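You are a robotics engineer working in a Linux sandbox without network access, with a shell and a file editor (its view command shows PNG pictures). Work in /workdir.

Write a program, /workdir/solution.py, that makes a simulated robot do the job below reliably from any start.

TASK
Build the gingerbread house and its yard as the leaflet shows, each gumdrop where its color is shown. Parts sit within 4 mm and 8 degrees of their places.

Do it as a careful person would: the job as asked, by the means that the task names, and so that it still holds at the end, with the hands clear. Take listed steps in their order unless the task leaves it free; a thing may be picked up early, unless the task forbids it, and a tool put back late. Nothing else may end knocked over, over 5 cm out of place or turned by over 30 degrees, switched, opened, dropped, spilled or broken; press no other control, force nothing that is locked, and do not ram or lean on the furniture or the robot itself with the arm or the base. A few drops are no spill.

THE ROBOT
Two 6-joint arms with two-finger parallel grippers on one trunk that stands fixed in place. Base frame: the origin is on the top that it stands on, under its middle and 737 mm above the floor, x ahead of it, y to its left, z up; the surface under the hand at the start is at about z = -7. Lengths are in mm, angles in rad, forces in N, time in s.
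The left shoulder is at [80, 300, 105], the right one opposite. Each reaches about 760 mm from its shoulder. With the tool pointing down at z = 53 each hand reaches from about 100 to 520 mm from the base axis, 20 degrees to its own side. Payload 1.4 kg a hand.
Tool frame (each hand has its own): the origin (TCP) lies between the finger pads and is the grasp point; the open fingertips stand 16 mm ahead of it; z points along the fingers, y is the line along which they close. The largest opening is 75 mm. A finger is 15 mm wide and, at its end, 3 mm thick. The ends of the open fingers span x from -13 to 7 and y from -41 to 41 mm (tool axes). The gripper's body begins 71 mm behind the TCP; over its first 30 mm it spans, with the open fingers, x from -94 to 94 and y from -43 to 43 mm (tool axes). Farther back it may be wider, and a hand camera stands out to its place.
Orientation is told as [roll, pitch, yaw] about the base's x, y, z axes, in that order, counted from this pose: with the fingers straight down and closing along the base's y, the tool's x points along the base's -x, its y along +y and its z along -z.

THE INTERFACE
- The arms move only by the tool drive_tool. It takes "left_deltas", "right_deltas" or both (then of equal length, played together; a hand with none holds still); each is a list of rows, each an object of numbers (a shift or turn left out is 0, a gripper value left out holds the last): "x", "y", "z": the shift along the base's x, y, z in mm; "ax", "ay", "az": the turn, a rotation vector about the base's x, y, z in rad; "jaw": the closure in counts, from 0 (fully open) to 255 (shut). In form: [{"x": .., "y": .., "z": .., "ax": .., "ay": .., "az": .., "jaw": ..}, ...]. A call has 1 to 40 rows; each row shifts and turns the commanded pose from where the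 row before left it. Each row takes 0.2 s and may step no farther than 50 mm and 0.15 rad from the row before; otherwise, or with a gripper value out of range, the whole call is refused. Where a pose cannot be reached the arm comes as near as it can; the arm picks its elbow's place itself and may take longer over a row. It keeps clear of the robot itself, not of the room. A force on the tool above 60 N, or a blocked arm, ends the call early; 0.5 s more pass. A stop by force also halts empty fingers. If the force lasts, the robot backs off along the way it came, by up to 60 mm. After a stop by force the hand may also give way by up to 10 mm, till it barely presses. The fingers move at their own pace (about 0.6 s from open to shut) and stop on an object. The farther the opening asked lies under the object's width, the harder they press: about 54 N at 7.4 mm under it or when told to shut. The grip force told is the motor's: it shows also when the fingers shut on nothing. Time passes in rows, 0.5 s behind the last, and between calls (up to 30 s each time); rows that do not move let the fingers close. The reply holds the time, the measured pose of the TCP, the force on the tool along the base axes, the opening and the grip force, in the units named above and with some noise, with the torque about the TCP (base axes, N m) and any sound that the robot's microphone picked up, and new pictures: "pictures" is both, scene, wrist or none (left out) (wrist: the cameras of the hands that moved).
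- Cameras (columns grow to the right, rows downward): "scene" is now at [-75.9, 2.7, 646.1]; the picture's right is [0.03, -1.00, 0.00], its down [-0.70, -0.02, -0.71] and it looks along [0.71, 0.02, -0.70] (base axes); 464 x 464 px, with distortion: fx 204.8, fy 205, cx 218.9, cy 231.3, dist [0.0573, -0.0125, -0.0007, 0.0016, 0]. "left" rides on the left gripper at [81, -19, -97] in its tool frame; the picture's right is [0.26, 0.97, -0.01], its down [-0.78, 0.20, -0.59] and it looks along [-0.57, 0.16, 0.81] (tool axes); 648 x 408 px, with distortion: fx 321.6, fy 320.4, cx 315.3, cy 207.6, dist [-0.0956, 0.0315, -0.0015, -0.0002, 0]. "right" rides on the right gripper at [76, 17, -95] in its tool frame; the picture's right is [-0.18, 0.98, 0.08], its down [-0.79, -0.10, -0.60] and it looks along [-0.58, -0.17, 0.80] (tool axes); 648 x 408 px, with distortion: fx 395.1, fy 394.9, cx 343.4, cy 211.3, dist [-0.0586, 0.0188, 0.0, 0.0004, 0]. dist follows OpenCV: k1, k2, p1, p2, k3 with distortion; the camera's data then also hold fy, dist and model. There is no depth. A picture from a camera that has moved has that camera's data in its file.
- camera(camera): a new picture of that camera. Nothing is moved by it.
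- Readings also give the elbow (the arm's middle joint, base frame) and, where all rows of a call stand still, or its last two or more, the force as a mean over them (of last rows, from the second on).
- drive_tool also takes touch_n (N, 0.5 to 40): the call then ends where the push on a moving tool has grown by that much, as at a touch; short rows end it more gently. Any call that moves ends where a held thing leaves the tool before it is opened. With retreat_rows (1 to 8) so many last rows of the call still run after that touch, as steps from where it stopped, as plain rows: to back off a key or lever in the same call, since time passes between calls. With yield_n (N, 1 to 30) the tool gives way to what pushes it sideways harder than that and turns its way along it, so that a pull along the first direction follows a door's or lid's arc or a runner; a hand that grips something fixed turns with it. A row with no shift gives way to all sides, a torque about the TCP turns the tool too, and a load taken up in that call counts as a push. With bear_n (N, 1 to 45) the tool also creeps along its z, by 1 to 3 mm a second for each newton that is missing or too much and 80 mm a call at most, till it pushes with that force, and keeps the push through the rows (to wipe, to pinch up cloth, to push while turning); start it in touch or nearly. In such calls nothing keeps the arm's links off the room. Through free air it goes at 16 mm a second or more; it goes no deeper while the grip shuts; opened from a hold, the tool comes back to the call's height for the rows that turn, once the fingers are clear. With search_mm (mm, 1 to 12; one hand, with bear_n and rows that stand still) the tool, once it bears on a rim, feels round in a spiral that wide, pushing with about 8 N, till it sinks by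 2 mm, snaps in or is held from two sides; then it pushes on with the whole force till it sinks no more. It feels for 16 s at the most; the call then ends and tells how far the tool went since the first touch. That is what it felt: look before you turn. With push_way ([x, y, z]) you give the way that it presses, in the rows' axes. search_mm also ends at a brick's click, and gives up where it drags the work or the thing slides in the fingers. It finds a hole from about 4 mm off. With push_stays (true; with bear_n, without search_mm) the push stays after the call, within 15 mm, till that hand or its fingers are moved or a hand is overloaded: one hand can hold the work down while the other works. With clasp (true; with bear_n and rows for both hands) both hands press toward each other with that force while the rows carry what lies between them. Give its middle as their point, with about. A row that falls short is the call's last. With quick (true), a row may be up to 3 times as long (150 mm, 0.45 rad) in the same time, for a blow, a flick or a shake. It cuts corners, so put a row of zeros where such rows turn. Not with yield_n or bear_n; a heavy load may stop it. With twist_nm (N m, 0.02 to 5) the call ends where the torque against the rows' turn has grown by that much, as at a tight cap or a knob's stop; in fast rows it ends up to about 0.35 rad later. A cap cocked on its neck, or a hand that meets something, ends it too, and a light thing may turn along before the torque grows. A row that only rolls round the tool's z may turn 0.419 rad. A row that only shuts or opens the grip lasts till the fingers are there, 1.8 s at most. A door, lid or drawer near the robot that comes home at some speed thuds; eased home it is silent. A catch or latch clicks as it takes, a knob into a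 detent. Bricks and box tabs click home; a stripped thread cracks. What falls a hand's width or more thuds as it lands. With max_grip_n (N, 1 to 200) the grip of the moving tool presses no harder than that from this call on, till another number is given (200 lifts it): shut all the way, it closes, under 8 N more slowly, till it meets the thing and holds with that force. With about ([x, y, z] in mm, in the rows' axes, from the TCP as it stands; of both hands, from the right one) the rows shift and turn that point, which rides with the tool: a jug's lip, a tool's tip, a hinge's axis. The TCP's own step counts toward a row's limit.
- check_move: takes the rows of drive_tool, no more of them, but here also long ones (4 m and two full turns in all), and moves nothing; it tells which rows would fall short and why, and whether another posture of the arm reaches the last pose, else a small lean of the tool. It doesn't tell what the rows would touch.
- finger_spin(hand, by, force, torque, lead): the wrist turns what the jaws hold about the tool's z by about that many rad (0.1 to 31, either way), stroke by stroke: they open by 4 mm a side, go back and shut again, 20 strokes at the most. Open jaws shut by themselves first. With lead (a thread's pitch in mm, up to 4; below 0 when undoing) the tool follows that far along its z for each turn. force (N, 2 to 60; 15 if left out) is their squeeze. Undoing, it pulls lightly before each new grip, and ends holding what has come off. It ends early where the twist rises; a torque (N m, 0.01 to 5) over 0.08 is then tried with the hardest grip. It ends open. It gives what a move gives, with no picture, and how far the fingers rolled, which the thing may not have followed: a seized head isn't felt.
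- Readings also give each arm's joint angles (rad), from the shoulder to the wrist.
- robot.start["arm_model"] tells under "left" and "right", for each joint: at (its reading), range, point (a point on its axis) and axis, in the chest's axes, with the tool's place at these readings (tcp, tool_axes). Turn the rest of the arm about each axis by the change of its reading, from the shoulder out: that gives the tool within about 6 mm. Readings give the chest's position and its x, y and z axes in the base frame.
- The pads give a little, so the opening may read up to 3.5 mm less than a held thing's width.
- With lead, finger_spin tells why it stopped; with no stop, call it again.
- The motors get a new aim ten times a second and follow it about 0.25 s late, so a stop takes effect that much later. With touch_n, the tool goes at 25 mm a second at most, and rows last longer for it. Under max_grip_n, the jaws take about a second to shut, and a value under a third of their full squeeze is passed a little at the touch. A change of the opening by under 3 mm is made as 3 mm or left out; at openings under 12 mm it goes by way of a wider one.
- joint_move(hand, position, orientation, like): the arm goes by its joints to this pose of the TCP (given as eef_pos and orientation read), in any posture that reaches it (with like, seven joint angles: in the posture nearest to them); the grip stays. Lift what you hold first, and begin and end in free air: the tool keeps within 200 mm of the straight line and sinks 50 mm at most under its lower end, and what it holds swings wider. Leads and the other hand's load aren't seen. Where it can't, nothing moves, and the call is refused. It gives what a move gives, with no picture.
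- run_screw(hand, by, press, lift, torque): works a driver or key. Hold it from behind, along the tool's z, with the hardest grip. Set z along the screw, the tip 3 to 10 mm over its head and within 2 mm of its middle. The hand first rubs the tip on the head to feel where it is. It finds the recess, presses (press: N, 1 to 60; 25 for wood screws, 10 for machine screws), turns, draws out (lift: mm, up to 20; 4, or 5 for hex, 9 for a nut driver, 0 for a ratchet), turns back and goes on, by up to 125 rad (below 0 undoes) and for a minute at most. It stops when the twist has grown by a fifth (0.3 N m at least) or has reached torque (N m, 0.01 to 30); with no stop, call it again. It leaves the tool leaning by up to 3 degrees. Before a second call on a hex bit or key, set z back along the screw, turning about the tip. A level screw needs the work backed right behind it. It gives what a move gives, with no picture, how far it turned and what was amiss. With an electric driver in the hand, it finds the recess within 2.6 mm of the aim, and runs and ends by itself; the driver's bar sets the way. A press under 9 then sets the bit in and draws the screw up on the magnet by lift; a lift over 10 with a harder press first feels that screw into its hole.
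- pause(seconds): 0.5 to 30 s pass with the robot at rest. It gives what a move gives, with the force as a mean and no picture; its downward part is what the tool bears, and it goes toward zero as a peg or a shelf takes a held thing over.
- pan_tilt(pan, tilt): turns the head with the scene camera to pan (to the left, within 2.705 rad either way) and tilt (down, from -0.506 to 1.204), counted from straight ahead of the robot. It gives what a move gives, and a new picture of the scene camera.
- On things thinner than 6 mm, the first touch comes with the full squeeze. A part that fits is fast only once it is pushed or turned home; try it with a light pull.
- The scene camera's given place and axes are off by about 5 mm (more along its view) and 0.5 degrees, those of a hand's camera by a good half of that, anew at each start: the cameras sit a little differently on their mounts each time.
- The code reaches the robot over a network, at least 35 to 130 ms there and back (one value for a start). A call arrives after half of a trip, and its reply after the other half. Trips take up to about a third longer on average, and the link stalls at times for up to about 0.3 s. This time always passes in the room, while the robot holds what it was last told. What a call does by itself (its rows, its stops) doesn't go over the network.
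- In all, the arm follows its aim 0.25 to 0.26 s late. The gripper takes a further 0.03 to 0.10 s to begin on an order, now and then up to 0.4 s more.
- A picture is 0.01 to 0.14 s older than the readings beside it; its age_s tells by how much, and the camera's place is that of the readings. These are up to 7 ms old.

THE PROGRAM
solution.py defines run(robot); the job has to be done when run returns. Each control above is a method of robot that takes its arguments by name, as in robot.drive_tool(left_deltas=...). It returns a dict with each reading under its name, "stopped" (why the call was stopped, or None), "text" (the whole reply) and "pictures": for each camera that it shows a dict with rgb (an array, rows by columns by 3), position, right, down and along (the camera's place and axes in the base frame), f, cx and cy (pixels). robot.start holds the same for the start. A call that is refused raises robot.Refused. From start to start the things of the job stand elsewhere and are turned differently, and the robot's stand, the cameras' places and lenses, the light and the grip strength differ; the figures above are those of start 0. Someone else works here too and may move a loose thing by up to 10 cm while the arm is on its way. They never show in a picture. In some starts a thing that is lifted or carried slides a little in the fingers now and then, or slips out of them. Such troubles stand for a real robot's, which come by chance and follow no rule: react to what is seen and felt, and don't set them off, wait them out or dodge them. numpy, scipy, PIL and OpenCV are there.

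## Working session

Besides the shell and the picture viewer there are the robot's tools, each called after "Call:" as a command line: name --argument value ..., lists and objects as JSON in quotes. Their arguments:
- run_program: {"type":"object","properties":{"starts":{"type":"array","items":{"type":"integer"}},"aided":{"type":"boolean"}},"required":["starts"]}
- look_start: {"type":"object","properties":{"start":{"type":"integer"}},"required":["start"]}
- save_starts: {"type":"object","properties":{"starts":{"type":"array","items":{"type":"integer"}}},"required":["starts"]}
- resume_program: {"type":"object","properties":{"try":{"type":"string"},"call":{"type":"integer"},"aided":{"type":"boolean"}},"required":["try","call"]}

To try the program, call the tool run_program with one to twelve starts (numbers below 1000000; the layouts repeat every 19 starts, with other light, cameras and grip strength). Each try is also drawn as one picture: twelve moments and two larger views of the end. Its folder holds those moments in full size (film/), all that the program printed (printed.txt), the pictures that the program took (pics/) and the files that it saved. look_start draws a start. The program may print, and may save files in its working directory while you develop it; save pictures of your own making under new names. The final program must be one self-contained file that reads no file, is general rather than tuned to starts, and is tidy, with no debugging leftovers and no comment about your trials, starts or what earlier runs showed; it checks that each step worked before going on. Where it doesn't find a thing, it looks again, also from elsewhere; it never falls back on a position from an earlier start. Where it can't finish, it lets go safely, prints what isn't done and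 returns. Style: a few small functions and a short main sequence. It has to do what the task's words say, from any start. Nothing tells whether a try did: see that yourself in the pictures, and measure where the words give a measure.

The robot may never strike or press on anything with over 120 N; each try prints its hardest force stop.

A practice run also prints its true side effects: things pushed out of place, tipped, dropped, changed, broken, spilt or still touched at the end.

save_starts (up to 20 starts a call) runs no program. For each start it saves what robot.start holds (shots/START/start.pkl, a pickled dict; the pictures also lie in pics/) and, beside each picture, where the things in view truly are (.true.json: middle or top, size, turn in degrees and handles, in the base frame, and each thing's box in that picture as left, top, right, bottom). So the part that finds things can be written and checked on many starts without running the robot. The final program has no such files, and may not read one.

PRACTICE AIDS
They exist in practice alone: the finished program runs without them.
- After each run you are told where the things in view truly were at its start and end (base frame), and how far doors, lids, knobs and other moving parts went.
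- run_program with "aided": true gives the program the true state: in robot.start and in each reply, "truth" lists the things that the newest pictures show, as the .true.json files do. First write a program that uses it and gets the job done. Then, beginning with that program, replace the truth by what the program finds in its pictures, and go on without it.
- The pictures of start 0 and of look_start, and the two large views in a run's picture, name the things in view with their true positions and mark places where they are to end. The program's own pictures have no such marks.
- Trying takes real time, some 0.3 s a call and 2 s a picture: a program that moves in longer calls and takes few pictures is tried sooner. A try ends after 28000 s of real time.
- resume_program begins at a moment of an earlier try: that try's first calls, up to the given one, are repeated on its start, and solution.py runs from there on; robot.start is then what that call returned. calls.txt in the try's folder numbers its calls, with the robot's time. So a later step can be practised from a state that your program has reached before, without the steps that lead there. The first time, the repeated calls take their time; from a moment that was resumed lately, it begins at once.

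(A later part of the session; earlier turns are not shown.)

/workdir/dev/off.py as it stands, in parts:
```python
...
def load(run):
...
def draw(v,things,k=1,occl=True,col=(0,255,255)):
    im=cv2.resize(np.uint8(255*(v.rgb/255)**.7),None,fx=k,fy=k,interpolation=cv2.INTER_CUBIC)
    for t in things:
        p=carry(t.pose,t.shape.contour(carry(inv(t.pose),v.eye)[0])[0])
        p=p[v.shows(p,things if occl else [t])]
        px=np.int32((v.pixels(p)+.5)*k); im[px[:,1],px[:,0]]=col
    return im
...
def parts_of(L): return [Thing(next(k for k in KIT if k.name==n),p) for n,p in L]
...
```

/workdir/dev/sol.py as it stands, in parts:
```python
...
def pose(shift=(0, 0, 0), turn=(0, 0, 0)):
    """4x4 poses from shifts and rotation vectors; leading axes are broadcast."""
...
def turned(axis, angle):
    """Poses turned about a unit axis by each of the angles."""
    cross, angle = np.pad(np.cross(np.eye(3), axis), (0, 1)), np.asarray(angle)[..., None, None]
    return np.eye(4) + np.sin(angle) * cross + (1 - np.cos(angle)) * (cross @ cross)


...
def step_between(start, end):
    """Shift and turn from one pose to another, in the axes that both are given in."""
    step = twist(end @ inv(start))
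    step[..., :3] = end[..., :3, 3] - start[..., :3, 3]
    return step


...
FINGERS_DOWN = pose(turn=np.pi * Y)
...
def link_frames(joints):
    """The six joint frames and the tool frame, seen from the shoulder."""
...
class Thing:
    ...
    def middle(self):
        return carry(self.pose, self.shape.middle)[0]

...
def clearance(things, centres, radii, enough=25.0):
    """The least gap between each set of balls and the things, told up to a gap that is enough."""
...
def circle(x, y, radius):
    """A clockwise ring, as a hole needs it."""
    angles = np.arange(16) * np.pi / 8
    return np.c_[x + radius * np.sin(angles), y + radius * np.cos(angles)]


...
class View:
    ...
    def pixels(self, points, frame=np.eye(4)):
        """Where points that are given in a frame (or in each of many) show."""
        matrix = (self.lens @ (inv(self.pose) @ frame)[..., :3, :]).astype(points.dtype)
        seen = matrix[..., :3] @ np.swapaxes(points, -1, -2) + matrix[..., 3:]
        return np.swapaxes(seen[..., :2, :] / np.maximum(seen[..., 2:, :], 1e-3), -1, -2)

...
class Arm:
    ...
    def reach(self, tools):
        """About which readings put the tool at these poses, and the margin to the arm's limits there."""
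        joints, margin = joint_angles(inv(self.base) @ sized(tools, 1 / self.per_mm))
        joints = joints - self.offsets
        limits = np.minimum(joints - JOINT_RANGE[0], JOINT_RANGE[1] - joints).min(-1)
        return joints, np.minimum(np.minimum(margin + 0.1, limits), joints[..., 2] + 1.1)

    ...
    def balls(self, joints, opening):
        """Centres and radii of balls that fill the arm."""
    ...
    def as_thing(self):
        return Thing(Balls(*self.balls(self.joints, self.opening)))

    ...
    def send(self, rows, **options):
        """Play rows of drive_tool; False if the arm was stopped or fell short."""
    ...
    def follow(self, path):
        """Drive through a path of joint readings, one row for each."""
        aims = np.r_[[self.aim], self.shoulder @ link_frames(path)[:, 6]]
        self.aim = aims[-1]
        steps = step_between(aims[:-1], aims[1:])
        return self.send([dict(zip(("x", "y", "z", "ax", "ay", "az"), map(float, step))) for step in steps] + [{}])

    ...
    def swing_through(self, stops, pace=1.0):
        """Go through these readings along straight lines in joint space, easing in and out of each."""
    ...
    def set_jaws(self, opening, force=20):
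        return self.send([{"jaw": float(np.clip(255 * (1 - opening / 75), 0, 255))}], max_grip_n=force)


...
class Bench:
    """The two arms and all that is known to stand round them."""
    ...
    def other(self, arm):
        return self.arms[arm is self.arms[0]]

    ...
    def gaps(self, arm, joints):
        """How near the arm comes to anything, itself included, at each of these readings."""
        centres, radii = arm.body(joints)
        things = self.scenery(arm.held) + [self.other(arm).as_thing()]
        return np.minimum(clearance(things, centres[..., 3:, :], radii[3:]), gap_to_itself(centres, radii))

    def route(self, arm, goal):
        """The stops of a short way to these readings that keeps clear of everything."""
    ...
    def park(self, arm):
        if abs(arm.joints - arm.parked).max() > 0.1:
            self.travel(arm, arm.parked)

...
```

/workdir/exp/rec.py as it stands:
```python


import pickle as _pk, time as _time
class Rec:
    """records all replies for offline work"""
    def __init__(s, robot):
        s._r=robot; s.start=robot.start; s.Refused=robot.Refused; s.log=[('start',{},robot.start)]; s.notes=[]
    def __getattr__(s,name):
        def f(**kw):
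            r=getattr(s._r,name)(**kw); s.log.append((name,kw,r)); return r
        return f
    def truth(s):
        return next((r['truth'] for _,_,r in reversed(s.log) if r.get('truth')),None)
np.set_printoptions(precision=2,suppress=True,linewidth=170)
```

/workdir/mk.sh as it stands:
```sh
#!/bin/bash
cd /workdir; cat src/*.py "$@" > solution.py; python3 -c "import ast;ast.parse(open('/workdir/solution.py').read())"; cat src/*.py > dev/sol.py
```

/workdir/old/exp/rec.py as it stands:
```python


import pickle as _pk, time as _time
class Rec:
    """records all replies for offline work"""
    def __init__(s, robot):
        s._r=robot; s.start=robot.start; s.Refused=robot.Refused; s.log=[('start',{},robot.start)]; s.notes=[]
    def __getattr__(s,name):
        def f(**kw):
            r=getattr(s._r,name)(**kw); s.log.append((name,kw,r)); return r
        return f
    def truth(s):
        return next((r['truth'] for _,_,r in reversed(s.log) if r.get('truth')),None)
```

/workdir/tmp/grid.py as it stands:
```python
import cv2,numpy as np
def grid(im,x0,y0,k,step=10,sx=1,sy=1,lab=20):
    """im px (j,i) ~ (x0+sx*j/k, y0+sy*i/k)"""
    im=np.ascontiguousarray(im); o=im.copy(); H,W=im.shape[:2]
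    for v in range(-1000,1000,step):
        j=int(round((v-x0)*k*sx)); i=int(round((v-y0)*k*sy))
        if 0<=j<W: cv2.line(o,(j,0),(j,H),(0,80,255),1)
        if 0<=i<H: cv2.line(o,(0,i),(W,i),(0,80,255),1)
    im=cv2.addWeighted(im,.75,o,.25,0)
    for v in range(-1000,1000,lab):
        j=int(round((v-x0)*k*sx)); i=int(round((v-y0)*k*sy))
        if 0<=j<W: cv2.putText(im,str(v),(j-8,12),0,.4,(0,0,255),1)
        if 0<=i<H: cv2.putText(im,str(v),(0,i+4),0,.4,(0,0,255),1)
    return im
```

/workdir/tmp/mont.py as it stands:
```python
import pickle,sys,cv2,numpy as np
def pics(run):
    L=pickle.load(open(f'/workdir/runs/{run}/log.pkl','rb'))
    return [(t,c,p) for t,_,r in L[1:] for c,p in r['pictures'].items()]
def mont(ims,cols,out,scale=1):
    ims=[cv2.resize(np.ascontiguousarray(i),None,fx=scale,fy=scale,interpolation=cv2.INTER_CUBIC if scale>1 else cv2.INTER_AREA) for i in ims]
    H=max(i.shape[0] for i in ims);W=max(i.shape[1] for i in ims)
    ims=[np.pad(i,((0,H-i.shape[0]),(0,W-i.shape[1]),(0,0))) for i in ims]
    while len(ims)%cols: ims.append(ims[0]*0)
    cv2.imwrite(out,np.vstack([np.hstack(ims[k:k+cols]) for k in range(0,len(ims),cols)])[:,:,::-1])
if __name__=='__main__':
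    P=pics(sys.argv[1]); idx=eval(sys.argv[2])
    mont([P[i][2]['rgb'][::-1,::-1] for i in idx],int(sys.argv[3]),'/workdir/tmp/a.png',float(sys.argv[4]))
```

Call:
run_program --starts '[39,8,56]' --aided true

```text
start 39: the program crashed; ended at 896 s after 497 calls; force stops 0; side effects: ginger ridge is still touched; picture: runs/018_start39/film.png
truly, at the start (base frame, mm): gingerbread gable middle [362.0, 262.0, 58.0], turned 89.0 degrees; gingerbread wall middle [203.0, 265.0, 36.0], turned 86.0 degrees; gingerbread fence middle [365.0, 402.0, 19.0], turned 87.0 degrees; gingerbread roof middle [222.0, -194.0, 21.0], turned 82.0 degrees; gingerbread gable middle [411.0, 241.0, 58.0], turned 84.0 degrees; gingerbread wall middle [293.0, 264.0, 36.0], turned 89.0 degrees; gingerbread fence middle [434.0, 382.0, 19.0], turned 89.0 degrees; gingerbread roof middle [301.0, -223.0, 21.0], turned 89.0 degrees; chocolate ridge middle [400.0, -203.0, 16.0], turned -129.0 degrees; wafer chimney middle [463.0, -243.0, 24.0], turned -76.0 degrees; green gumdrop middle [462.0, -337.0, 12.0], turned 150.0 degrees; yellow gumdrop middle [153.0, -206.0, 12.0], turned 3.0 degrees; purple gumdrop middle [276.0, -380.0, 12.0], turned -44.0 degrees; marzipan pumpkin middle [403.0, -407.0, 16.0], turned 63.0 degrees; pastry work board middle [318.0, 24.0, 3.0], turned -91.0 degrees; iced cake board middle [283.0, 25.0, 11.0], turned -91.0 degrees
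truly, at the end (base frame, mm): gingerbread gable middle [355.0, 24.0, 66.0], turned 89.0 degrees; gingerbread wall middle [312.0, -16.0, 44.0], turned 179.0 degrees; gingerbread fence middle [365.0, 402.0, 19.0], turned 87.0 degrees; gingerbread tree middle [212.0, 405.0, 39.0], turned 86.0 degrees; gingerbread roof middle [315.0, 65.0, 96.0], turned 179.0 degrees; gingerbread gable middle [271.0, 25.0, 66.0], turned 89.0 degrees; gingerbread wall middle [314.0, 64.0, 44.0], turned 179.0 degrees; gingerbread fence middle [434.0, 382.0, 19.0], turned 89.0 degrees; gingerbread tree middle [281.0, 418.0, 39.0], turned 93.0 degrees; gingerbread roof middle [314.0, -16.0, 96.0], turned -1.0 degrees; chocolate ridge middle [302.0, 25.0, 147.0], turned 180.0 degrees; wafer chimney middle [463.0, -243.0, 24.0], turned -76.0 degrees; green gumdrop middle [462.0, -337.0, 12.0], turned 150.0 degrees; yellow gumdrop middle [153.0, -206.0, 12.0], turned 3.0 degrees; marzipan pumpkin middle [403.0, -407.0, 16.0], turned 63.0 degrees; iced cake board middle [283.0, 25.0, 11.0], turned -91.0 degrees
.9 -0.5 0.5 | -0.8 -0.0 0.3)
[379] roof True [ -55.52 -213.03    9.52] left cost 1.0 to [28.83 32.6  76.  ]
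   [389] judge 1 (0.9 0.6 -0.8 | 0.2 -0.0 0.2) q0.71 m0.71
   [398] grip 17.7 19.4
   [404] judge 2 (0.7 -0.3 -1.9 | -1.3 0.3 0.7) q0.56 m0.68
   [412] judge 2 (-0.1 0.0 -0.2 | 0.1 -0.1 0.0) q0.63 m0.64
   [422] lower 0.9,-0.1,9.2/-1 W0.1,0.2,6.6/-1 1.4,-0.0,6.4/0 W0.8,-0.0,2.7/-1 1.1,-0.4,0.4/-0
   [426] judge 2 (-0.1 1.5 -0.6 | -0.7 0.1 0.3) q0.69 m0.66
   END True (0.9 1.1 -0.2 | -0.8 -0.0 0.3)
[431] roof True [  21.61 -239.07    9.64] right cost 0.7 to [ 28.83 -32.6   76.  ]
   [439] judge 1 (0.5 0.5 0.2 | 0.0 -0.0 0.2) q0.63 m0.72
   [452] grip 18.0 17.7
   [457] judge 2 (-0.5 1.6 -1.6 | 2.4 -0.1 -0.4) q0.62 m0.71
   [461] judge 2 (0.2 -0.5 1.1 | 0.6 -0.3 -0.0) q0.56 m0.71
   [473] lower 0.3,1.1,8.1/-1 W-0.0,-0.1,6.6/0 0.4,0.2,5.5/0 W1.1,-0.5,3.8/-0 0.3,-1.0,1.3/-1 1.2,-0.5,0.5/-1
   [477] judge 2 (0.5 1.5 -2.2 | 0.2 0.2 0.2) q0.60 m0.58
   END True (1.7 1.0 -1.7 | 0.6 -0.3 0.3)
[482] ridge True [ 121.37 -212.89    5.33] right cost 2.1 to [28.83  0.   96.1 ]
   [487] judge 1 (-0.7 1.1 -0.1 | -0.0 0.0 0.1) q0.43 m0.30
   [492] grip 21.0 12.9
  STOP 495 left None ['left hand out of reach, approached as far as the arm can: row 20 (row 20: the arm would meet the other arm; short by 13.0 mm and 0.087 rad)']
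  STOP 496 left None ['left hand out of reach, approached as far as the arm can: row 2 (row 2: the arm would meet the other arm; short by 9.0 mm and 0.07 rad)']
   [497] judge 1 (1.0 -0.5 -1.1 | 0.8 0.8 -0.1) q0.51 m0.00
calls 498 pictures 102 cpu 36
Traceback (most recent call last):
  File "solution.py", line 1587, in run
    try: main(robot)
         ~~~~^^^^^^^
  File "solution.py", line 1629, in main
    take(B,p,leg); ok=put(B,leg.arm,leg.end,leg.lifts[1],leg.opening)
                      ~~~^^^^^^^^^^^^^^^^^^^^^^^^^^^^^^^^^^^^^^^^^^^^
  File "solution.py", line 1569, in g
    try: return f(*a,**k)
                ~^^^^^^^^
  File "solution.py", line 1535, in put
    measure_grip(bench, arm, watchers)
    ~~~~~~~~~~~~^^^^^^^^^^^^^^^^^^^^^^
  File "solution.py", line 1487, in measure_grip
    raise Trouble(f"can't see how the {part.shape.name} sits in the fingers")
<run_path>.Trouble: can't see how the ridge sits in the fingers

start 8: the program crashed; ended at 371 s after 158 calls; force stops 0; side effects: ginger gable1 is still touched; picture: runs/018_start8/film.png
truly, at the start (base frame, mm): gingerbread gable middle [356.0, 233.0, 61.0], turned 91.0 degrees; gingerbread wall middle [220.0, 232.0, 39.0], turned 91.0 degrees; gingerbread fence middle [341.0, 352.0, 23.0], turned 94.0 degrees; gingerbread roof middle [241.0, -235.0, 25.0], turned 103.0 degrees; gingerbread gable middle [424.0, 234.0, 61.0], turned 91.0 degrees; gingerbread wall middle [288.0, 233.0, 39.0], turned -90.0 degrees; gingerbread fence middle [437.0, 360.0, 23.0], turned 89.0 degrees; gingerbread tree middle [268.0, 390.0, 42.0], turned 86.0 degrees; gingerbread roof middle [325.0, -217.0, 25.0], turned 88.0 degrees; chocolate ridge middle [395.0, -211.0, 20.0],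 turned 101.0 degrees; red gumdrop middle [414.0, -374.0, 16.0], turned -27.0 degrees; yellow gumdrop middle [478.0, -385.0, 16.0], turned 123.0 degrees; purple gumdrop middle [318.0, -410.0, 16.0], turned -164.0 degrees; pastry work board middle [320.0, 0.0, 8.0], turned -89.0 degrees; gingerbread house leaflet middle [593.0, 27.0, 127.0], turned -89.0 degrees; iced cake board middle [286.0, -1.0, 15.0], turned -89.0 degrees
truly, at the end (base frame, mm): gingerbread gable middle [355.0, -1.0, 69.0], turned 90.0 degrees; gingerbread wall middle [220.0, 232.0, 39.0], turned 91.0 degrees; gingerbread fence middle [341.0, 352.0, 23.0], turned 94.0 degrees; gingerbread roof middle [241.0, -235.0, 25.0], turned 103.0 degrees; gingerbread gable middle [276.0, -1.0, 85.0], turned 90.0 degrees; gingerbread wall middle [288.0, 233.0, 39.0], turned -90.0 degrees; gingerbread fence middle [437.0, 360.0, 23.0], turned 89.0 degrees; gingerbread roof middle [325.0, -217.0, 25.0], turned 88.0 degrees; chocolate ridge middle [395.0, -211.0, 20.0], turned 101.0 degrees; wafer chimney middle [250.0, -441.0, 16.0], turned -74.0 degrees; green gumdrop middle [466.0, -234.0, 16.0], turned -44.0 degrees; purple gumdrop middle [318.0, -410.0, 16.0], turned -164.0 degrees; marzipan pumpkin middle [151.0, -420.0, 10.0], turned -168.0 degrees; iced cake board middle [286.0, -1.0, 15.0], turned -89.0 degrees; pastry work board middle [320.0, 0.0, 8.0], turned -89.0 degrees; gingerbread house leaflet middle [593.0, 27.0, 127.0], turned -89.0 degrees
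[89] gable True [ 71.12 231.    46.6 ] left cost 0.3 to [69.3  0.   0. ]
   [95] judge 1 (0.4 -0.6 0.1 | 0.0 -0.1 -0.0) q0.60 m0.49
   [107] grip 5.0 22.7
   [112] judge 2 (1.9 1.2 -0.1 | 0.2 -1.2 0.0) q0.62 m0.43
   [120] judge 2 (-0.9 -0.4 -0.3 | -0.1 0.5 0.1) q0.64 m0.43
   [129] lower 0.1,-0.0,7.4/0 0.1,-0.3,2.5/-1 0.2,-0.4,0.6/2
   [133] judge 2 (1.5 0.3 -0.9 | 0.7 -1.3 0.4) q0.63 m0.50
   END True (1.6 -0.0 -0.3 | 0.6 -1.3 0.2)
[138] gable True [139.02 231.44  46.56] left cost 0.4 to [-11.65   0.     0.  ]
   [144] judge 1 (0.0 -0.7 0.1 | 0.0 -0.1 -0.1) q0.56 m0.49
   [152] grip 5.0 22.9
  STOP 155 right None ['right hand out of reach, approached as far as the arm can: row 12 (row 12: the arm would meet the other arm; short by 15.0 mm and 0.052 rad)']
  STOP 156 right None ['right hand out of reach, approached as far as the arm can: row 1 (row 1: the arm would meet the other arm; short by 6.0 mm and 0.017 rad)']
   [157] judge 1 (0.1 0.3 0.4 | -0.3 -0.5 0.5) q0.67 m0.40
  STOP 158 left None ['left hand out of reach, approached as far as the arm can: row 3 (row 3: the arm would meet the other arm; short by 5.0 mm and 0.0 rad)']
calls 159 pictures 47 cpu 23
Traceback (most recent call last):
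  File "solution.py", line 1587, in run
    try: main(robot)
         ~~~~^^^^^^^
  File "solution.py", line 1629, in main
    take(B,p,leg); ok=put(B,leg.arm,leg.end,leg.lifts[1],leg.opening)
                      ~~~^^^^^^^^^^^^^^^^^^^^^^^^^^^^^^^^^^^^^^^^^^^^
  File "solution.py", line 1569, in g
    try: return f(*a,**k)
                ~^^^^^^^^
  File "solution.py", line 1537, in put
    arm.settle(hover @ inv(arm.grip))
    ~~~~~~~~~~^^^^^^^^^^^^^^^^^^^^^^^
  File "solution.py", line 1018, in settle
    raise Trouble(f"the {self.side} hand was stopped")
<run_path>.Trouble: the left hand was stopped

start 56: the program crashed; ended at 351 s after 122 calls; force stops 0; side effects: none; picture: runs/018_start56/film.png
truly, at the start (base frame, mm): gingerbread gable middle [399.0, 197.0, 55.0], turned 94.0 degrees; gingerbread wall middle [265.0, 187.0, 34.0], turned 94.0 degrees; gingerbread fence middle [371.0, 337.0, 17.0], turned 87.0 degrees; gingerbread tree middle [277.0, 325.0, 36.0], turned 87.0 degrees; gingerbread roof middle [299.0, -279.0, 20.0], turned 111.0 degrees; gingerbread gable middle [447.0, 200.0, 55.0], turned 91.0 degrees; gingerbread wall middle [346.0, 196.0, 34.0], turned 90.0 degrees; gingerbread fence middle [479.0, 331.0, 17.0], turned -99.0 degrees; gingerbread tree middle [323.0, 326.0, 36.0], turned 90.0 degrees; gingerbread roof middle [397.0, -267.0, 20.0], turned 88.0 degrees; chocolate ridge middle [468.0, -254.0, 15.0], turned 94.0 degrees; red gumdrop middle [512.0, -321.0, 11.0], turned 155.0 degrees; green gumdrop middle [500.0, -247.0, 11.0], turned 57.0 degrees; yellow gumdrop middle [263.0, -376.0, 11.0], turned -10.0 degrees; iced cake board middle [343.0, -38.0, 10.0], turned -86.0 degrees; pastry work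 board middle [376.0, -35.0, 2.0], turned -86.0 degrees
truly, at the end (base frame, mm): gingerbread gable middle [399.0, 197.0, 55.0], turned 94.0 degrees; gingerbread wall middle [265.0, 187.0, 34.0], turned 94.0 degrees; gingerbread fence middle [371.0, 337.0, 17.0], turned 87.0 degrees; gingerbread tree middle [277.0, 325.0, 36.0], turned 87.0 degrees; gingerbread roof middle [299.0, -279.0, 20.0], turned 111.0 degrees; gingerbread gable middle [447.0, 200.0, 55.0], turned 91.0 degrees; gingerbread wall middle [346.0, 196.0, 34.0], turned 90.0 degrees; gingerbread fence middle [479.0, 331.0, 17.0], turned -99.0 degrees; gingerbread tree middle [323.0, 326.0, 36.0], turned 90.0 degrees; gingerbread roof middle [397.0, -267.0, 20.0], turned 88.0 degrees; chocolate ridge middle [468.0, -254.0, 15.0], turned 94.0 degrees; wafer chimney middle [522.0, -418.0, 23.0], turned -121.0 degrees; red gumdrop middle [512.0, -321.0, 11.0], turned 155.0 degrees; green gumdrop middle [500.0, -247.0, 11.0], turned 57.0 degrees; yellow gumdrop middle [263.0, -376.0, 11.0], turned -10.0 degrees; purple gumdrop middle [243.0, -278.0, 11.0], turned -92.0 degrees
calls 123 pictures 50 cpu 31
Traceback (most recent call last):
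  File "solution.py", line 1587, in run
    try: main(robot)
         ~~~~^^^^^^^
  File "solution.py", line 1623, in main
    B=survey(robot); colours=read_leaflet(B); left=list(B.parts)
  File "solution.py", line 1304, in survey
    find_parts(bench, np.ones(len(FLOOR)), 12)
    ~~~~~~~~~~^^^^^^^^^^^^^^^^^^^^^^^^^^^^^^^^
  File "solution.py", line 1569, in g
    try: return f(*a,**k)
                ~^^^^^^^^
  File "solution.py", line 1248, in find_parts
    raise Trouble("can't find the " + ", ".join(thing.shape.name for thing in doubtful))
<run_path>.Trouble: can't find the chimney
```

```bash
cd /workdir && head -42 runs/018_start39/printed.txt | cut -c1-260; cat >> dev/off.py <<'EOF'
def show(run,calls,k=1,r=110,cols=4,name='tmp/a.png'):
    B,S,V=load(run); out=[]
    for i,s in enumerate(S):
        if s['call'] in calls:
            v=V(i); v.pose=s['pose']; T=parts_of([s['found']] if 'found' in s else s['parts'])
            if r and 'found' in s:
                c=v.pixels(T[0].middle[None])[0]; out.append(cv2.getRectSubPix(draw(v,T,k),(3*r*k,2*r*k),tuple(map(float,c*k))))
            else: out.append(cv2.resize(draw(v,T,1),(3*r*k,2*r*k),interpolation=cv2.INTER_AREA) if r else draw(v,T,k))
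            cv2.putText(out[-1],str(s['call']),(2,12),0,.45,(255,0,0))
    out+=[out[0]*0]*(-len(out)%min(cols,len(out)))
    cv2.imwrite(name,np.vstack([np.hstack(out[i:i+cols]) for i in range(0,len(out),cols)])[...,::-1])
EOF
cat > tmp/t13.py <<'EOF'
import sys; sys.path[:0]=['dev','tmp']
from ref import *
for run in ('018_start39','018_start8'):
    B,S,V=load(run)
    for s in S:
        if s['tag'].startswith('put') and (s['side']=='right' or s is S[-1]):
            a=B.arms[s['side']=='right']; o=B.other(a); c1,r1=a.balls(s['joints'],s['opening']); c2,r2=o.balls(s['ojoints'],s['oopen']); G=cdist(c1,c2)-r1[:,None]-r2
            print(s['call'],round(G.min()),tuple(map(int,np.unravel_index(G.argmin(),G.shape))),end='; ')
    print()
show('018_start39',[403,404,411,412,425,426,460,461,476,477,487,497])
EOF
OMP_NUM_THREADS=1 python3 tmp/t13.py
```

```text
[90] gable True [ 72.   231.01  46.3 ] left cost 0.4 to [69.3  0.   0. ]
   [95] judge 1 (0.4 0.3 -0.1 | 0.0 0.0 -0.1) q0.76 m0.46
   [103] grip 5.1 21.6
   [108] judge 2 (0.5 0.2 -0.6 | 0.4 -1.0 -0.2) q0.60 m0.61
   [116] judge 2 (0.4 1.0 -0.0 | 0.3 0.2 0.3) q0.59 m0.63
   [128] lower -0.8,-1.0,10.7/-0 W-0.2,-1.3,9.5/-0 -0.4,-1.1,7.0/-1 -0.2,-1.3,6.4/1 W0.5,-0.6,5.1/-1 0.6,-0.3,5.1/1
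   [132] judge 2 (-0.1 -0.1 -0.2 | 0.0 -0.0 -0.0) q0.58 m0.57
   [140] lower 1.4,-1.3,9.8/-0 W0.7,-0.3,7.6/-0 0.8,-0.3,5.1/0 0.5,-0.2,4.6/0 W0.5,0.1,4.1/-0 0.5,0.1,1.2/-1 0.5,0.1,-0.1/1
   [144] judge 2 (1.8 0.3 -1.1 | 0.3 -1.3 0.7) q0.57 m0.63
   END True (2.3 0.5 -1.1 | 0.3 -1.5 0.6)
[149] gable True [119.46 211.59  45.73] left cost 0.4 to [-11.65   0.     0.  ]
   [157] judge 1 (0.0 -0.7 0.1 | 0.0 -0.1 0.0) q0.69 m0.47
   [166] grip 5.1 22.2
   [171] judge 2 (0.4 1.7 1.0 | 0.5 -1.1 -0.0) q0.62 m0.57
   [179] judge 2 (-0.7 0.2 -0.2 | 0.1 0.5 0.3) q0.59 m0.63
   [188] lower -0.0,-0.8,8.2/-1 -0.4,-0.0,3.6/0 -0.0,0.1,0.5/2
   [192] judge 2 (2.2 0.3 -0.7 | 0.6 -1.6 0.9) q0.57 m0.62
   END True (2.2 0.4 -0.3 | 0.7 -1.6 1.2)
[198] wall True [-81.67 230.55  25.25] left cost 0.5 to [ 28.83 -38.85   0.  ]
   [204] judge 1 (0.3 0.1 -0.1 | -0.0 -0.2 1.0) q0.46 m0.44
   [212] grip 5.1 21.3
   [218] judge 2 (0.5 -0.2 0.4 | 0.1 0.2 0.4) q0.55 m0.26
   [226] judge 2 (-0.0 0.2 0.4 | 0.7 -0.4 -0.4) q0.55 m0.21
   [248] lower 0.3,-0.2,43.4/1 W1.4,0.3,43.9/1 1.0,0.9,40.4/-0 0.8,1.2,36.4/-0 1.4,0.6,33.6/1 0.2,0.9,30.5/-1 -0.0,0.8,27.4/-0 0.6,-0.5,25.2/-0 W0.6,-0.3,23.1/-0 -0.4,-0.2,17.8/-0 0.2,-0.9,15.1/0 0.1,-0.4,11.7/0 0.1,-0.5,8.8/-0 -0.1,-0.1,4.5/-1 -0.1,-0.6,1.1/1
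   [254] judge 2 (-0.5 -0.5 -0.1 | -0.0 -0.0 0.0) q0.55 m0.21
   [270] lower -0.0,0.5,40.8/0 0.5,0.0,36.7/-0 0.2,0.2,32.7/-0 0.4,0.4,28.0/-1 0.7,0.6,24.9/0 1.0,0.8,21.6/1 1.1,0.7,16.9/0 0.3,0.7,13.5/-0 -0.6,0.3,9.7/-0 -0.2,-0.4,7.4/0 W-0.0,-0.6,6.5/0 -0.4,-0.3,2.9/-1 0.7,-0.6,0.9/1 W0.6,-0.7,0.8/-0 0.7,-0.8,1.0/2
   [278] judge 2 (0.1 0.3 -0.1 | -0.3 0.0 0.5) q0.55 m0.20
   [286] judge 2 (0.2 -0.2 0.0 | 0.1 0.0 -0.2) q0.55 m0.23
   [306] lower 0.9,-0.1,44.2/0 W1.0,1.3,40.9/0 1.7,1.0,38.0/-0 1.8,0.9,35.3/-0 1.5,0.5,32.6/1 0.1,0.0,29.8/-1 0.1,0.9,23.1/-0 0.0,0.4,18.7/-0 -0.2,0.6,14.2/0 0.0,0.2,11.1/-0 0.3,-0.4,7.6/-0 0.0,-0.4,5.0/0 0.5,-0.7,1.0/-1 0.0,-0.9,0.5/1
   [310] judge 2 (0.3 1.7 -0.5 | 0.7 -0.0 -0.4) q0.57 m0.29
   END True (0.3 0.8 0.0 | 0.7 -0.1 -0.5)
[315] wall True [  4.59 231.64  24.87] left cost 0.3 to [28.83 38.85  0.  ]
   [320] judge 1 (0.9 -0.2 -0.1 | 0.0 -0.2 -0.1) q0.56 m0.45
   [328] grip 5.1 21.3
   [333] judge 2 (0.2 0.2 0.9 | 0.9 0.3 0.3) q0.59 m0.33
   [341] judge 2 (0.4 -0.2 -5.5 | -0.5 -1.0 0.3) q0.49 m0.42
   [349] judge 2 (-0.3 0.4 -1.0 | 1.3 0.8 -1.1) q0.52 m0.47
   [370] lower -0.9,0.6,40.0/-2 -0.2,-0.1,38.0/1 W-1.0,1.0,36.3/-0 0.1,-0.1,34.1/1 W0.9,-0.0,32.8/-0 0.7,0.8,29.2/-0 0.8,0.2,24.9/-0 -0.3,-0.0,21.6/-0 -0.5,-0.3,19.1/-0 -0.1,-0.2,15.7/-1 0.0,-0.3,12.4/-1 0.2,-0.5,8.4/0 0.2,-0.7,4.7/-1 0.3,-0.5,1.6/1 0.4,-0.6,0
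   [374] judge 2 (0.5 0.1 -0.1 | -0.6 0.2 0.4) q0.61 m0.37
   END True (0.9 -0.5 0.5 | -0.8 -0.0 0.3)
[379] roof True [ -55.52 -213.03    9.52] left cost 1.0 to [28.83 32.6  76.  ]
   [389] judge 1 (0.9 0.6 -0.8 | 0.2 -0.0 0.2) q0.71 m0.71
108 30 (30, 27); 116 41 (110, 27); 132 40 (30, 27); 144 36 (30, 27); 171 42 (13, 10); 179 44 (13, 10); 192 49 (13, 10); 218 35 (30, 23); 226 21 (110, 27); 254 22 (110, 27); 278 24 (110, 27); 286 22 (110, 27); 310 23 (110, 27); 333 131 (38, 111); 341 111 (37, 15); 349 115 (37, 15); 374 107 (37, 170); 404 23 (110, 33); 412 33 (110, 33); 426 34 (110, 33); 456 63 (33, 184); 460 65 (33, 184); 476 73 (33, 110); 497 54 (14, 184); 
112 66 (12, 9); 120 67 (12, 9); 133 72 (12, 9); 157 58 (12, 30); 
```

View /workdir/tmp/a.png

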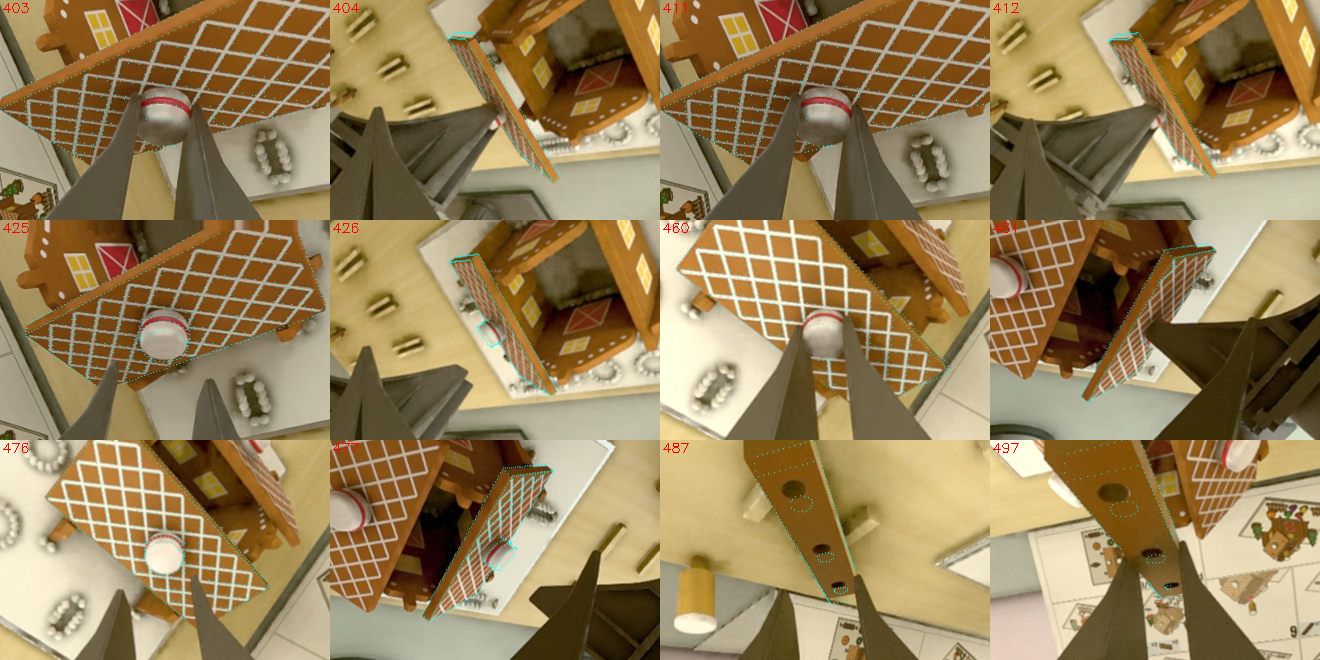

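```bash
cd /workdir && cat > exp/e9.py <<'EOF'
def main(robot):
    B=Bench(robot); rng=np.random.default_rng(1); OUT=[]; CH=[]
    for arm in B.arms:
        arm.swing_through([arm.joints + (0, -0.35, 0.1, -0.15, 0, 0), arm.parked]); arm.set_jaws(0)
    for rep in range(6):
        a=B.arms[rep%2]; o=B.other(a); B.park(o)
        while True:
            t=pose(rng.uniform((-80,-80,70),(70,80,130)),rng.normal(0,.3,3)*(1,1,0))@turned(Z,rng.uniform(-3,3))@FINGERS_DOWN
            j,m=a.reach(t)
            if m>.15 and B.gaps(a,j)>24: break
        a.swing_through(B.route(a,j))
        for i in range(30):
            if i: j=j+rng.normal(0,1,6)*rng.choice((.002,.006,.015)); a.follow(j[None])
            q1=a.joints; t1=a.reply['time']
            if i%3==0: a.send([{}]*5)
            OUT.append((rep,j,q1,a.joints,t1,a.reply['time']))
        J=rng.uniform((-1.7,-.5,-1.1,-1.8,-1.2,-2),(1.7,1.6,1.2,-.1,1.2,2),(6000,6)); c,r=o.balls(J,0)
        g=clearance([a.as_thing()],c,r,130); k=np.flatnonzero((g>0)&(g<110)&(clearance(B.fixtures,c[:,3:],r[3:])>10))[:70]
        for i in k:
            st=step_between(o.aim,o.shoulder@link_frames(J[i])[6])
            try: tx=robot.check_move(**{o.side+'_deltas':[dict(zip(("x","y","z","ax","ay","az"),map(float,st)))]})['text']
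            except robot.Refused as e: tx='refused '+str(e)
            CH.append((a.side,a.joints,J[i],g[i],tx))
    _pk.dump((OUT,CH),open('data.pkl','wb'))
EOF
./mk.sh exp/rec.py exp/common.py exp/e9.py
```

```text
(no output)
```

Call:
run_program --starts '[39,8]' --aided true

```text
start 39: the program ran to its end; ended at 428 s after 669 calls; force stops 0; side effects: none; picture: runs/019_start39/film.png
truly, at the start (base frame, mm): gingerbread gable middle [362.0, 262.0, 58.0], turned 89.0 degrees; gingerbread wall middle [203.0, 265.0, 36.0], turned 86.0 degrees; gingerbread fence middle [365.0, 402.0, 19.0], turned 87.0 degrees; gingerbread roof middle [222.0, -194.0, 21.0], turned 82.0 degrees; gingerbread gable middle [411.0, 241.0, 58.0], turned 84.0 degrees; gingerbread wall middle [293.0, 264.0, 36.0], turned 89.0 degrees; gingerbread fence middle [434.0, 382.0, 19.0], turned 89.0 degrees; gingerbread roof middle [301.0, -223.0, 21.0], turned 89.0 degrees; chocolate ridge middle [400.0, -203.0, 16.0], turned -129.0 degrees; wafer chimney middle [463.0, -243.0, 24.0], turned -76.0 degrees; green gumdrop middle [462.0, -337.0, 12.0], turned 150.0 degrees; yellow gumdrop middle [153.0, -206.0, 12.0], turned 3.0 degrees; purple gumdrop middle [276.0, -380.0, 12.0], turned -44.0 degrees; marzipan pumpkin middle [403.0, -407.0, 16.0], turned 63.0 degrees; pastry work board middle [318.0, 24.0, 3.0], turned -91.0 degrees; iced cake board middle [283.0, 25.0, 11.0], turned -91.0 degrees
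truly, at the end (base frame, mm): gingerbread gable middle [362.0, 262.0, 58.0], turned 89.0 degrees; gingerbread wall middle [203.0, 265.0, 36.0], turned 86.0 degrees; gingerbread fence middle [365.0, 402.0, 19.0], turned 87.0 degrees; gingerbread tree middle [212.0, 405.0, 39.0], turned 86.0 degrees; gingerbread roof middle [222.0, -194.0, 21.0], turned 82.0 degrees; gingerbread gable middle [411.0, 241.0, 58.0], turned 84.0 degrees; gingerbread wall middle [293.0, 264.0, 36.0], turned 89.0 degrees; gingerbread fence middle [434.0, 382.0, 19.0], turned 89.0 degrees; gingerbread tree middle [281.0, 418.0, 39.0], turned 93.0 degrees; gingerbread roof middle [301.0, -223.0, 21.0], turned 89.0 degrees; yellow gumdrop middle [153.0, -206.0, 12.0], turned 3.0 degrees; iced cake board middle [283.0, 25.0, 11.0], turned -91.0 degrees; pastry work board middle [318.0, 24.0, 3.0], turned -91.0 degrees; gingerbread house leaflet middle [596.0, 28.0, 121.0], turned -92.0 degrees
calls 670 pictures 0 cpu 22

start 8: the program ran to its end; ended at 386 s after 669 calls; force stops 0; side effects: none; picture: runs/019_start8/film.png
truly, at the start (base frame, mm): gingerbread gable middle [356.0, 233.0, 61.0], turned 91.0 degrees; gingerbread wall middle [220.0, 232.0, 39.0], turned 91.0 degrees; gingerbread fence middle [341.0, 352.0, 23.0], turned 94.0 degrees; gingerbread roof middle [241.0, -235.0, 25.0], turned 103.0 degrees; gingerbread gable middle [424.0, 234.0, 61.0], turned 91.0 degrees; gingerbread wall middle [288.0, 233.0, 39.0], turned -90.0 degrees; gingerbread fence middle [437.0, 360.0, 23.0], turned 89.0 degrees; gingerbread tree middle [268.0, 390.0, 42.0], turned 86.0 degrees; gingerbread roof middle [325.0, -217.0, 25.0], turned 88.0 degrees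; chocolate ridge middle [395.0, -211.0, 20.0], turned 101.0 degrees; red gumdrop middle [414.0, -374.0, 16.0], turned -27.0 degrees; yellow gumdrop middle [478.0, -385.0, 16.0], turned 123.0 degrees; purple gumdrop middle [318.0, -410.0, 16.0], turned -164.0 degrees; pastry work board middle [320.0, 0.0, 8.0], turned -89.0 degrees; gingerbread house leaflet middle [593.0, 27.0, 127.0], turned -89.0 degrees; iced cake board middle [286.0, -1.0, 15.0], turned -89.0 degrees
truly, at the end (base frame, mm): gingerbread gable middle [356.0, 233.0, 61.0], turned 91.0 degrees; gingerbread wall middle [220.0, 232.0, 39.0], turned 91.0 degrees; gingerbread fence middle [341.0, 352.0, 23.0], turned 94.0 degrees; gingerbread tree middle [198.0, 375.0, 42.0], turned 81.0 degrees; gingerbread roof middle [241.0, -235.0, 25.0], turned 103.0 degrees; gingerbread gable middle [424.0, 234.0, 61.0], turned 91.0 degrees; gingerbread wall middle [288.0, 233.0, 39.0], turned -90.0 degrees; gingerbread fence middle [437.0, 360.0, 23.0], turned 89.0 degrees; gingerbread tree middle [268.0, 390.0, 42.0], turned 86.0 degrees; gingerbread roof middle [325.0, -217.0, 25.0], turned 88.0 degrees; iced cake board middle [286.0, -1.0, 15.0], turned -89.0 degrees; pastry work board middle [320.0, 0.0, 8.0], turned -89.0 degrees; gingerbread house leaflet middle [593.0, 27.0, 127.0], turned -89.0 degrees
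calls 670 pictures 0 cpu 21
```

```bash
cd /workdir && cat > tmp/t14.py <<'EOF'
import sys,re,collections; sys.path[:0]=['dev','tmp']
from ref import *
im=np.zeros((4*200,6*220,3),np.uint8)
for r,run in enumerate(('019_start39','019_start8')):
    OUT,CH=pickle.load(open(f'runs/{run}/data.pkl','rb'))
    for rep in range(6):
        O=[o for o in OUT if o[0]==rep]; c,q1,q2=(np.array([o[i] for o in O])*1e3 for i in (1,2,3))
        print(rep,'mean',(c-q1).mean(0).round(1),'sd',(c-q1).std(0).round(1),'creep',abs(q2-q1)[::3].mean(0).round(1))
        m=(c-q1).mean(0); x=c[1:]-q2[:-1]-m; y=q1[1:]-q2[:-1]
        for j in range(6):
            oy,ox=(2*r+rep%2)*200+100,j*220+110; im[oy,ox-100:ox+100]=im[oy-95:oy+95,ox]=80; cv2.line(im,(ox-90,oy+90),(ox+90,oy-90),(80,80,80))
            for a,b in zip(x[:,j],y[:,j]):
                if abs(a)<20 and abs(b)<19: cv2.circle(im,(int(ox+a*5),int(oy-b*5)),1,[(255,255,255),(0,255,255),(255,200,0)][rep//2],-1)
    print(collections.Counter(re.sub(r'-?[\d.]+','#',c[4]) for c in CH).most_common(5))
cv2.imwrite('tmp/a.png',im)
EOF
OMP_NUM_THREADS=1 python3 tmp/t14.py
```

```text
0 mean [-0.3 -1.1  1.2 -2.8 -0.9 -1.1] sd [2.1 4.  4.6 4.6 2.6 3.3] creep [0.2 0.2 0.3 0.4 0.1 0.1]
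1 mean [ 3.1  1.7 -2.7  0.4 -2.3 -2.6] sd [2.5 2.8 3.2 4.2 2.8 3.3] creep [0.4 0.2 0.2 0.4 0.3 0.2]
2 mean [-0.7  0.9 -0.3  0.1  1.5 -0.8] sd [1.3 3.4 2.8 3.  2.8 3.7] creep [0.1 0.1 0.1 0.1 0.2 0.1]
3 mean [ 0.8  2.1 -2.1 -1.5  1.9 -0.6] sd [2.  3.8 3.3 3.3 3.2 2.6] creep [0.2 0.2 0.2 0.1 0.2 0.1]
4 mean [-0.5  3.9 -1.4 -1.1  0.7 -5.4] sd [2.8 3.5 2.9 2.4 3.7 3.9] creep [0.5 0.2 0.2 0.2 0.2 0.3]
5 mean [ 0.6  5.8 -5.1 -0.2 -0.4  0.7] sd [2.8 3.9 3.7 3.6 3.1 3.2] creep [0.3 0.5 0.4 0.4 0.1 0.2]
[('every row is in reach', 331), ('right hand would fall short: row # (row #: the arm would meet the other arm; short by # mm and # rad; no clear posture reaches the last pose from here; it does with the tool turned by [#, #, #] rad about the base axes)', 18), ('left hand would fall short: row # (row #: the arm would meet the other arm; short by # mm and # rad; no clear posture reaches the last pose from here; it does with the tool turned by [#, #, #] rad about the base axes)', 16), ('right hand would fall short: row # (row #: joint # at its end (# is at the shoulder); short by # mm and # rad; another posture of the arm reaches the last pose)', 15), ('left hand would fall short: row # (row #: joint # at its end (# is at the shoulder); short by # mm and # rad; another posture of the arm reaches the last pose)', 13)]
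0 mean [ 2.   0.  -0.7 -1.3 -3.3 -2.3] sd [2.7 4.6 4.1 3.9 3.1 3.5] creep [0.2 0.1 0.2 0.2 0.  0.1]
1 mean [-0.6  2.1 -1.4  0.2  0.2  2.2] sd [2.6 2.7 3.4 2.7 2.7 2.8] creep [0.2 0.2 0.4 0.5 0.1 0.3]
2 mean [ 0.7  1.9 -3.   1.5  0.2 -1.2] sd [1.9 3.  4.4 3.8 2.8 4.2] creep [0.3 0.2 0.3 0.5 0.3 0.2]
3 mean [-3.4 -0.6 -0.6 -0.4  2.2  1.9] sd [2.8 4.2 3.1 2.9 2.9 2.7] creep [0.2 0.  0.2 0.1 0.  0.2]
4 mean [ 2.1  3.  -4.4  1.7 -1.6 -5.4] sd [2.3 3.8 2.7 2.8 2.7 2.7] creep [0.2 0.5 0.5 0.4 0.3 0.2]
5 mean [ 0.4  0.3 -0.1  0.8 -1.1  0. ] sd [3.  2.7 3.7 3.7 2.8 2.6] creep [0.1 0.3 0.3 0.2 0.  0.3]
[('every row is in reach', 339), ('left hand would fall short: row # (row #: joint # at its end (# is at the shoulder); short by # mm and # rad; another posture of the arm reaches the last pose)', 16), ('left hand would fall short: row # (row #: the arm would meet the other arm; short by # mm and # rad; no clear posture reaches the last pose from here; it does with the tool turned by [#, #, #] rad about the base axes)', 15), ('right hand would fall short: row # (row #: joint # at its end (# is at the shoulder); short by # mm and # rad; another posture of the arm reaches the last pose)', 12), ('right hand would fall short: row # (row #: the arm would meet the other arm; short by # mm and # rad; no clear posture reaches the last pose from here; it does with the tool turned by [#, #, #] rad about the base axes)', 10)]
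```

View /workdir/tmp/a.png

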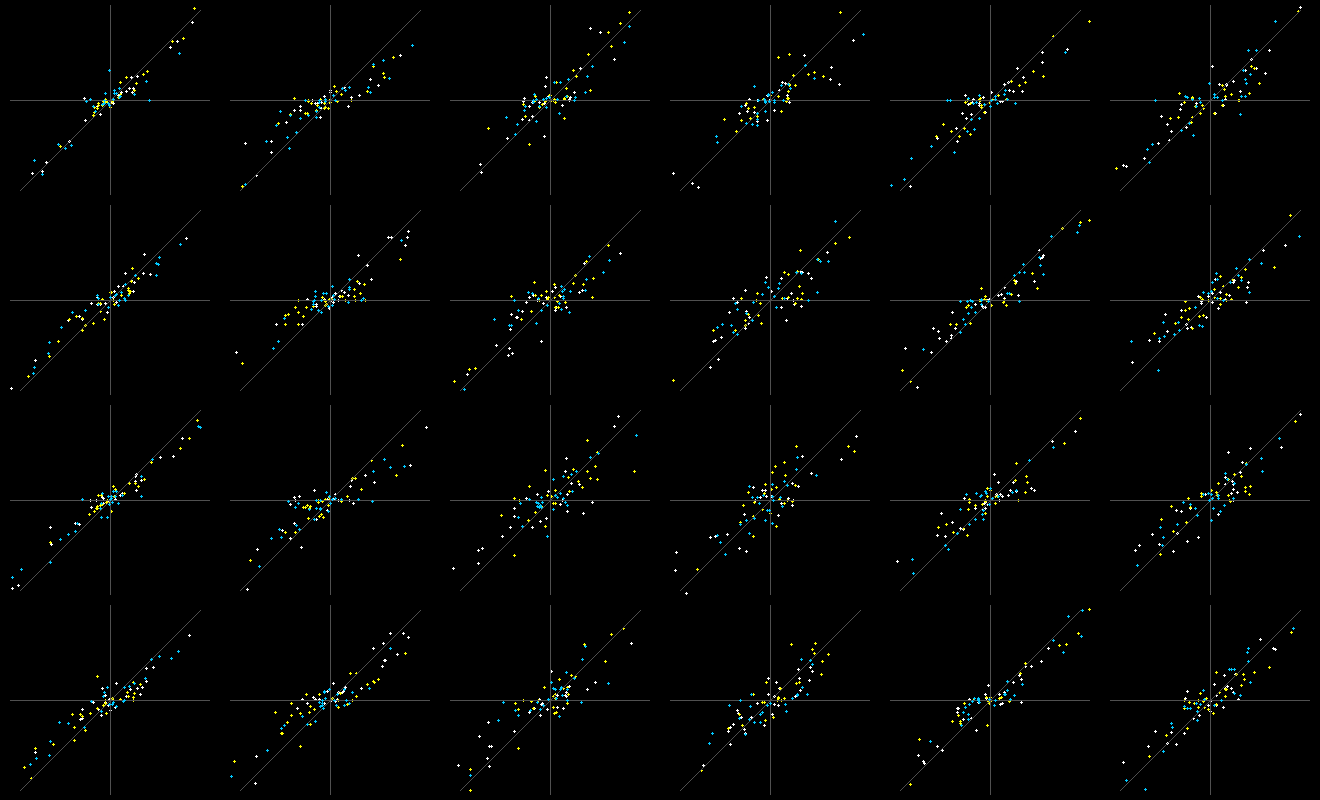

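```bash
cd /workdir && cat > tmp/t15.py <<'EOF'
import sys,re,collections; sys.path[:0]=['dev','tmp']
from ref import *
A=[]
for r,run in enumerate(('019_start39','019_start8')):
    OUT,CH=pickle.load(open(f'runs/{run}/data.pkl','rb'))
    for rep in range(6):
        O=[o for o in OUT if o[0]==rep]; c,q1,q2=(np.array([o[i] for o in O]) for i in (1,2,3))
        A.append((c,q1,q2))
E=np.array([(c-q1)[1:] for c,q1,q2 in A])*1e3; M=np.array([q1[1:]-q2[:-1] for c,q1,q2 in A])*1e3; DC=np.array([np.diff(c,axis=0) for c,q1,q2 in A])*1e3
R=np.zeros_like(E)
for j in range(6):
    best=None
    for w in (.3,.6,1,2,4):
        Xm=np.stack([np.tanh(M[...,j]/w),M[...,j]],-1); Xm-=Xm.mean(1,keepdims=True); y=E[...,j]-E[...,j].mean(1,keepdims=True)
        k=np.linalg.lstsq(Xm.reshape(-1,2),y.ravel(),rcond=None)[0]; res=y-Xm@k
        if best is None or res.std()<best[0]: best=(res.std(),w,k); R[...,j]=res
    r=R[...,j]; print(j,y.std().round(2),best,'autocorr',[(r[:,l:]*r[:,:-l]).mean().round(1).item() for l in (1,2,4,8)])
print(np.corrcoef(R.reshape(-1,6).T))
C=np.array([[step_between(link_frames(c)[6],link_frames(c+r*1e-3)[6]) for c,r in zip(a[0][1:],rr)] for a,rr in zip(A,R)])*(1,1,1,1e3,1e3,1e3)
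print('cart resid',C.std((0,1)),'diff',np.diff(C,axis=1).std((0,1))); print(np.corrcoef(C.reshape(-1,6).T))
sz=norm(DC,axis=2)[:,1:]; d=np.diff(C,axis=1)
for lo,hi in ((0,8),(8,22),(22,99)): print(lo,d[(sz>lo)&(sz<hi)].std(0))
c,q1,q2=A[1]; print((np.c_[c-c[0],q1-c[0]]*1e3)[:12].round(1))
EOF
OMP_NUM_THREADS=1 python3 tmp/t15.py
```

```text
0 2.43 (np.float64(2.1583024081180144), 4, array([ 1.78, -0.01])) autocorr [1.2, 0.4, -0.1, -0.6]
1 3.51 (np.float64(3.0031878357658), 4, array([ 3.39, -0.04])) autocorr [1.4, -0.3, 0.3, -0.4]
2 3.55 (np.float64(3.5136709063916225), 4, array([-0.07,  0.06])) autocorr [4.6, 2.0, -0.2, -1.3]
3 3.46 (np.float64(3.420140305494976), 4, array([0.11, 0.05])) autocorr [3.7, 1.9, 1.2, -1.6]
4 2.94 (np.float64(2.625567846771935), 2, array([0.94, 0.09])) autocorr [0.9, 0.9, -0.6, -0.3]
5 3.21 (np.float64(3.1002287276944696), 0.6, array([0.39, 0.06])) autocorr [2.7, 0.9, -1.0, -1.2]
[[ 1.    0.01 -0.01 -0.02 -0.55 -0.46]
 [ 0.01  1.   -0.5   0.43  0.06 -0.09]
 [-0.01 -0.5   1.   -0.7   0.04  0.07]
 [-0.02  0.43 -0.7   1.   -0.09 -0.09]
 [-0.55  0.06  0.04 -0.09  1.    0.33]
 [-0.46 -0.09  0.07 -0.09  0.33  1.  ]]
cart resid [0.6  0.64 0.92 3.42 3.01 2.76] diff [0.72 0.78 1.19 4.58 4.03 3.37]
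[[ 1.    0.06  0.21  0.1  -0.26 -0.05]
 [ 0.06  1.    0.02  0.37 -0.16  0.11]
 [ 0.21  0.02  1.   -0.01 -0.47  0.06]
 [ 0.1   0.37 -0.01  1.   -0.08 -0.13]
 [-0.26 -0.16 -0.47 -0.08  1.   -0.17]
 [-0.05  0.11  0.06 -0.13 -0.17  1.  ]]
0 [0.6  0.66 0.98 4.07 3.72 3.12]
8 [0.65 0.76 1.26 4.56 4.07 3.62]
22 [0.86 0.88 1.3  5.05 4.24 3.32]
[[  0.    0.    0.    0.    0.    0.   -6.7  -4.7   4.6  -3.3  -2.3   8.3]
 [ -0.4  -4.6   1.1   1.2  -3.   -4.8  -5.3  -4.9   5.   -3.1  -3.3  -0.4]
 [ -3.1  -2.7   1.6   2.2  -5.7  -5.2  -6.   -4.3   5.6  -4.1  -3.1   0.3]
 [ -5.4  -2.4  -3.8  -3.3  -6.6 -10.8  -6.9  -4.6   2.   -2.4  -4.7  -6. ]
 [ -5.6  -5.7  -4.    1.3 -14.4  -8.   -7.7  -5.5   2.9  -6.5  -7.3  -4.6]
 [  3.5  -8.3  -5.3   1.6 -21.2  -8.   -2.6  -5.4   0.6  -1.1 -17.8  -8.1]
 [  5.4  -9.2  -4.7   4.  -23.   -6.1   0.9 -10.2   0.5  -1.3 -18.6  -4.6]
 [  8.3  -6.6  -6.9   5.5 -22.4  -5.6   4.8  -9.6   0.1  -2.6 -19.9  -6.3]
 [  7.5  -8.9  -3.9   2.2 -20.4  -5.9   2.4  -9.4  -0.7  -1.4 -19.   -6.1]
 [ -9.5  -2.1  -5.1  -5.9 -29.  -10.4  -9.8  -0.6  -9.    0.5 -26.1  -6.4]
 [ 31.   -2.   -8.3 -28.9 -25.4  -8.5  23.6  -0.6 -10.4 -22.2 -23.5  -6.9]
 [ 31.5   0.9  -6.1 -31.4 -26.7  -8.5  25.2  -2.3  -3.2 -29.6 -25.1  -2.8]]
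```

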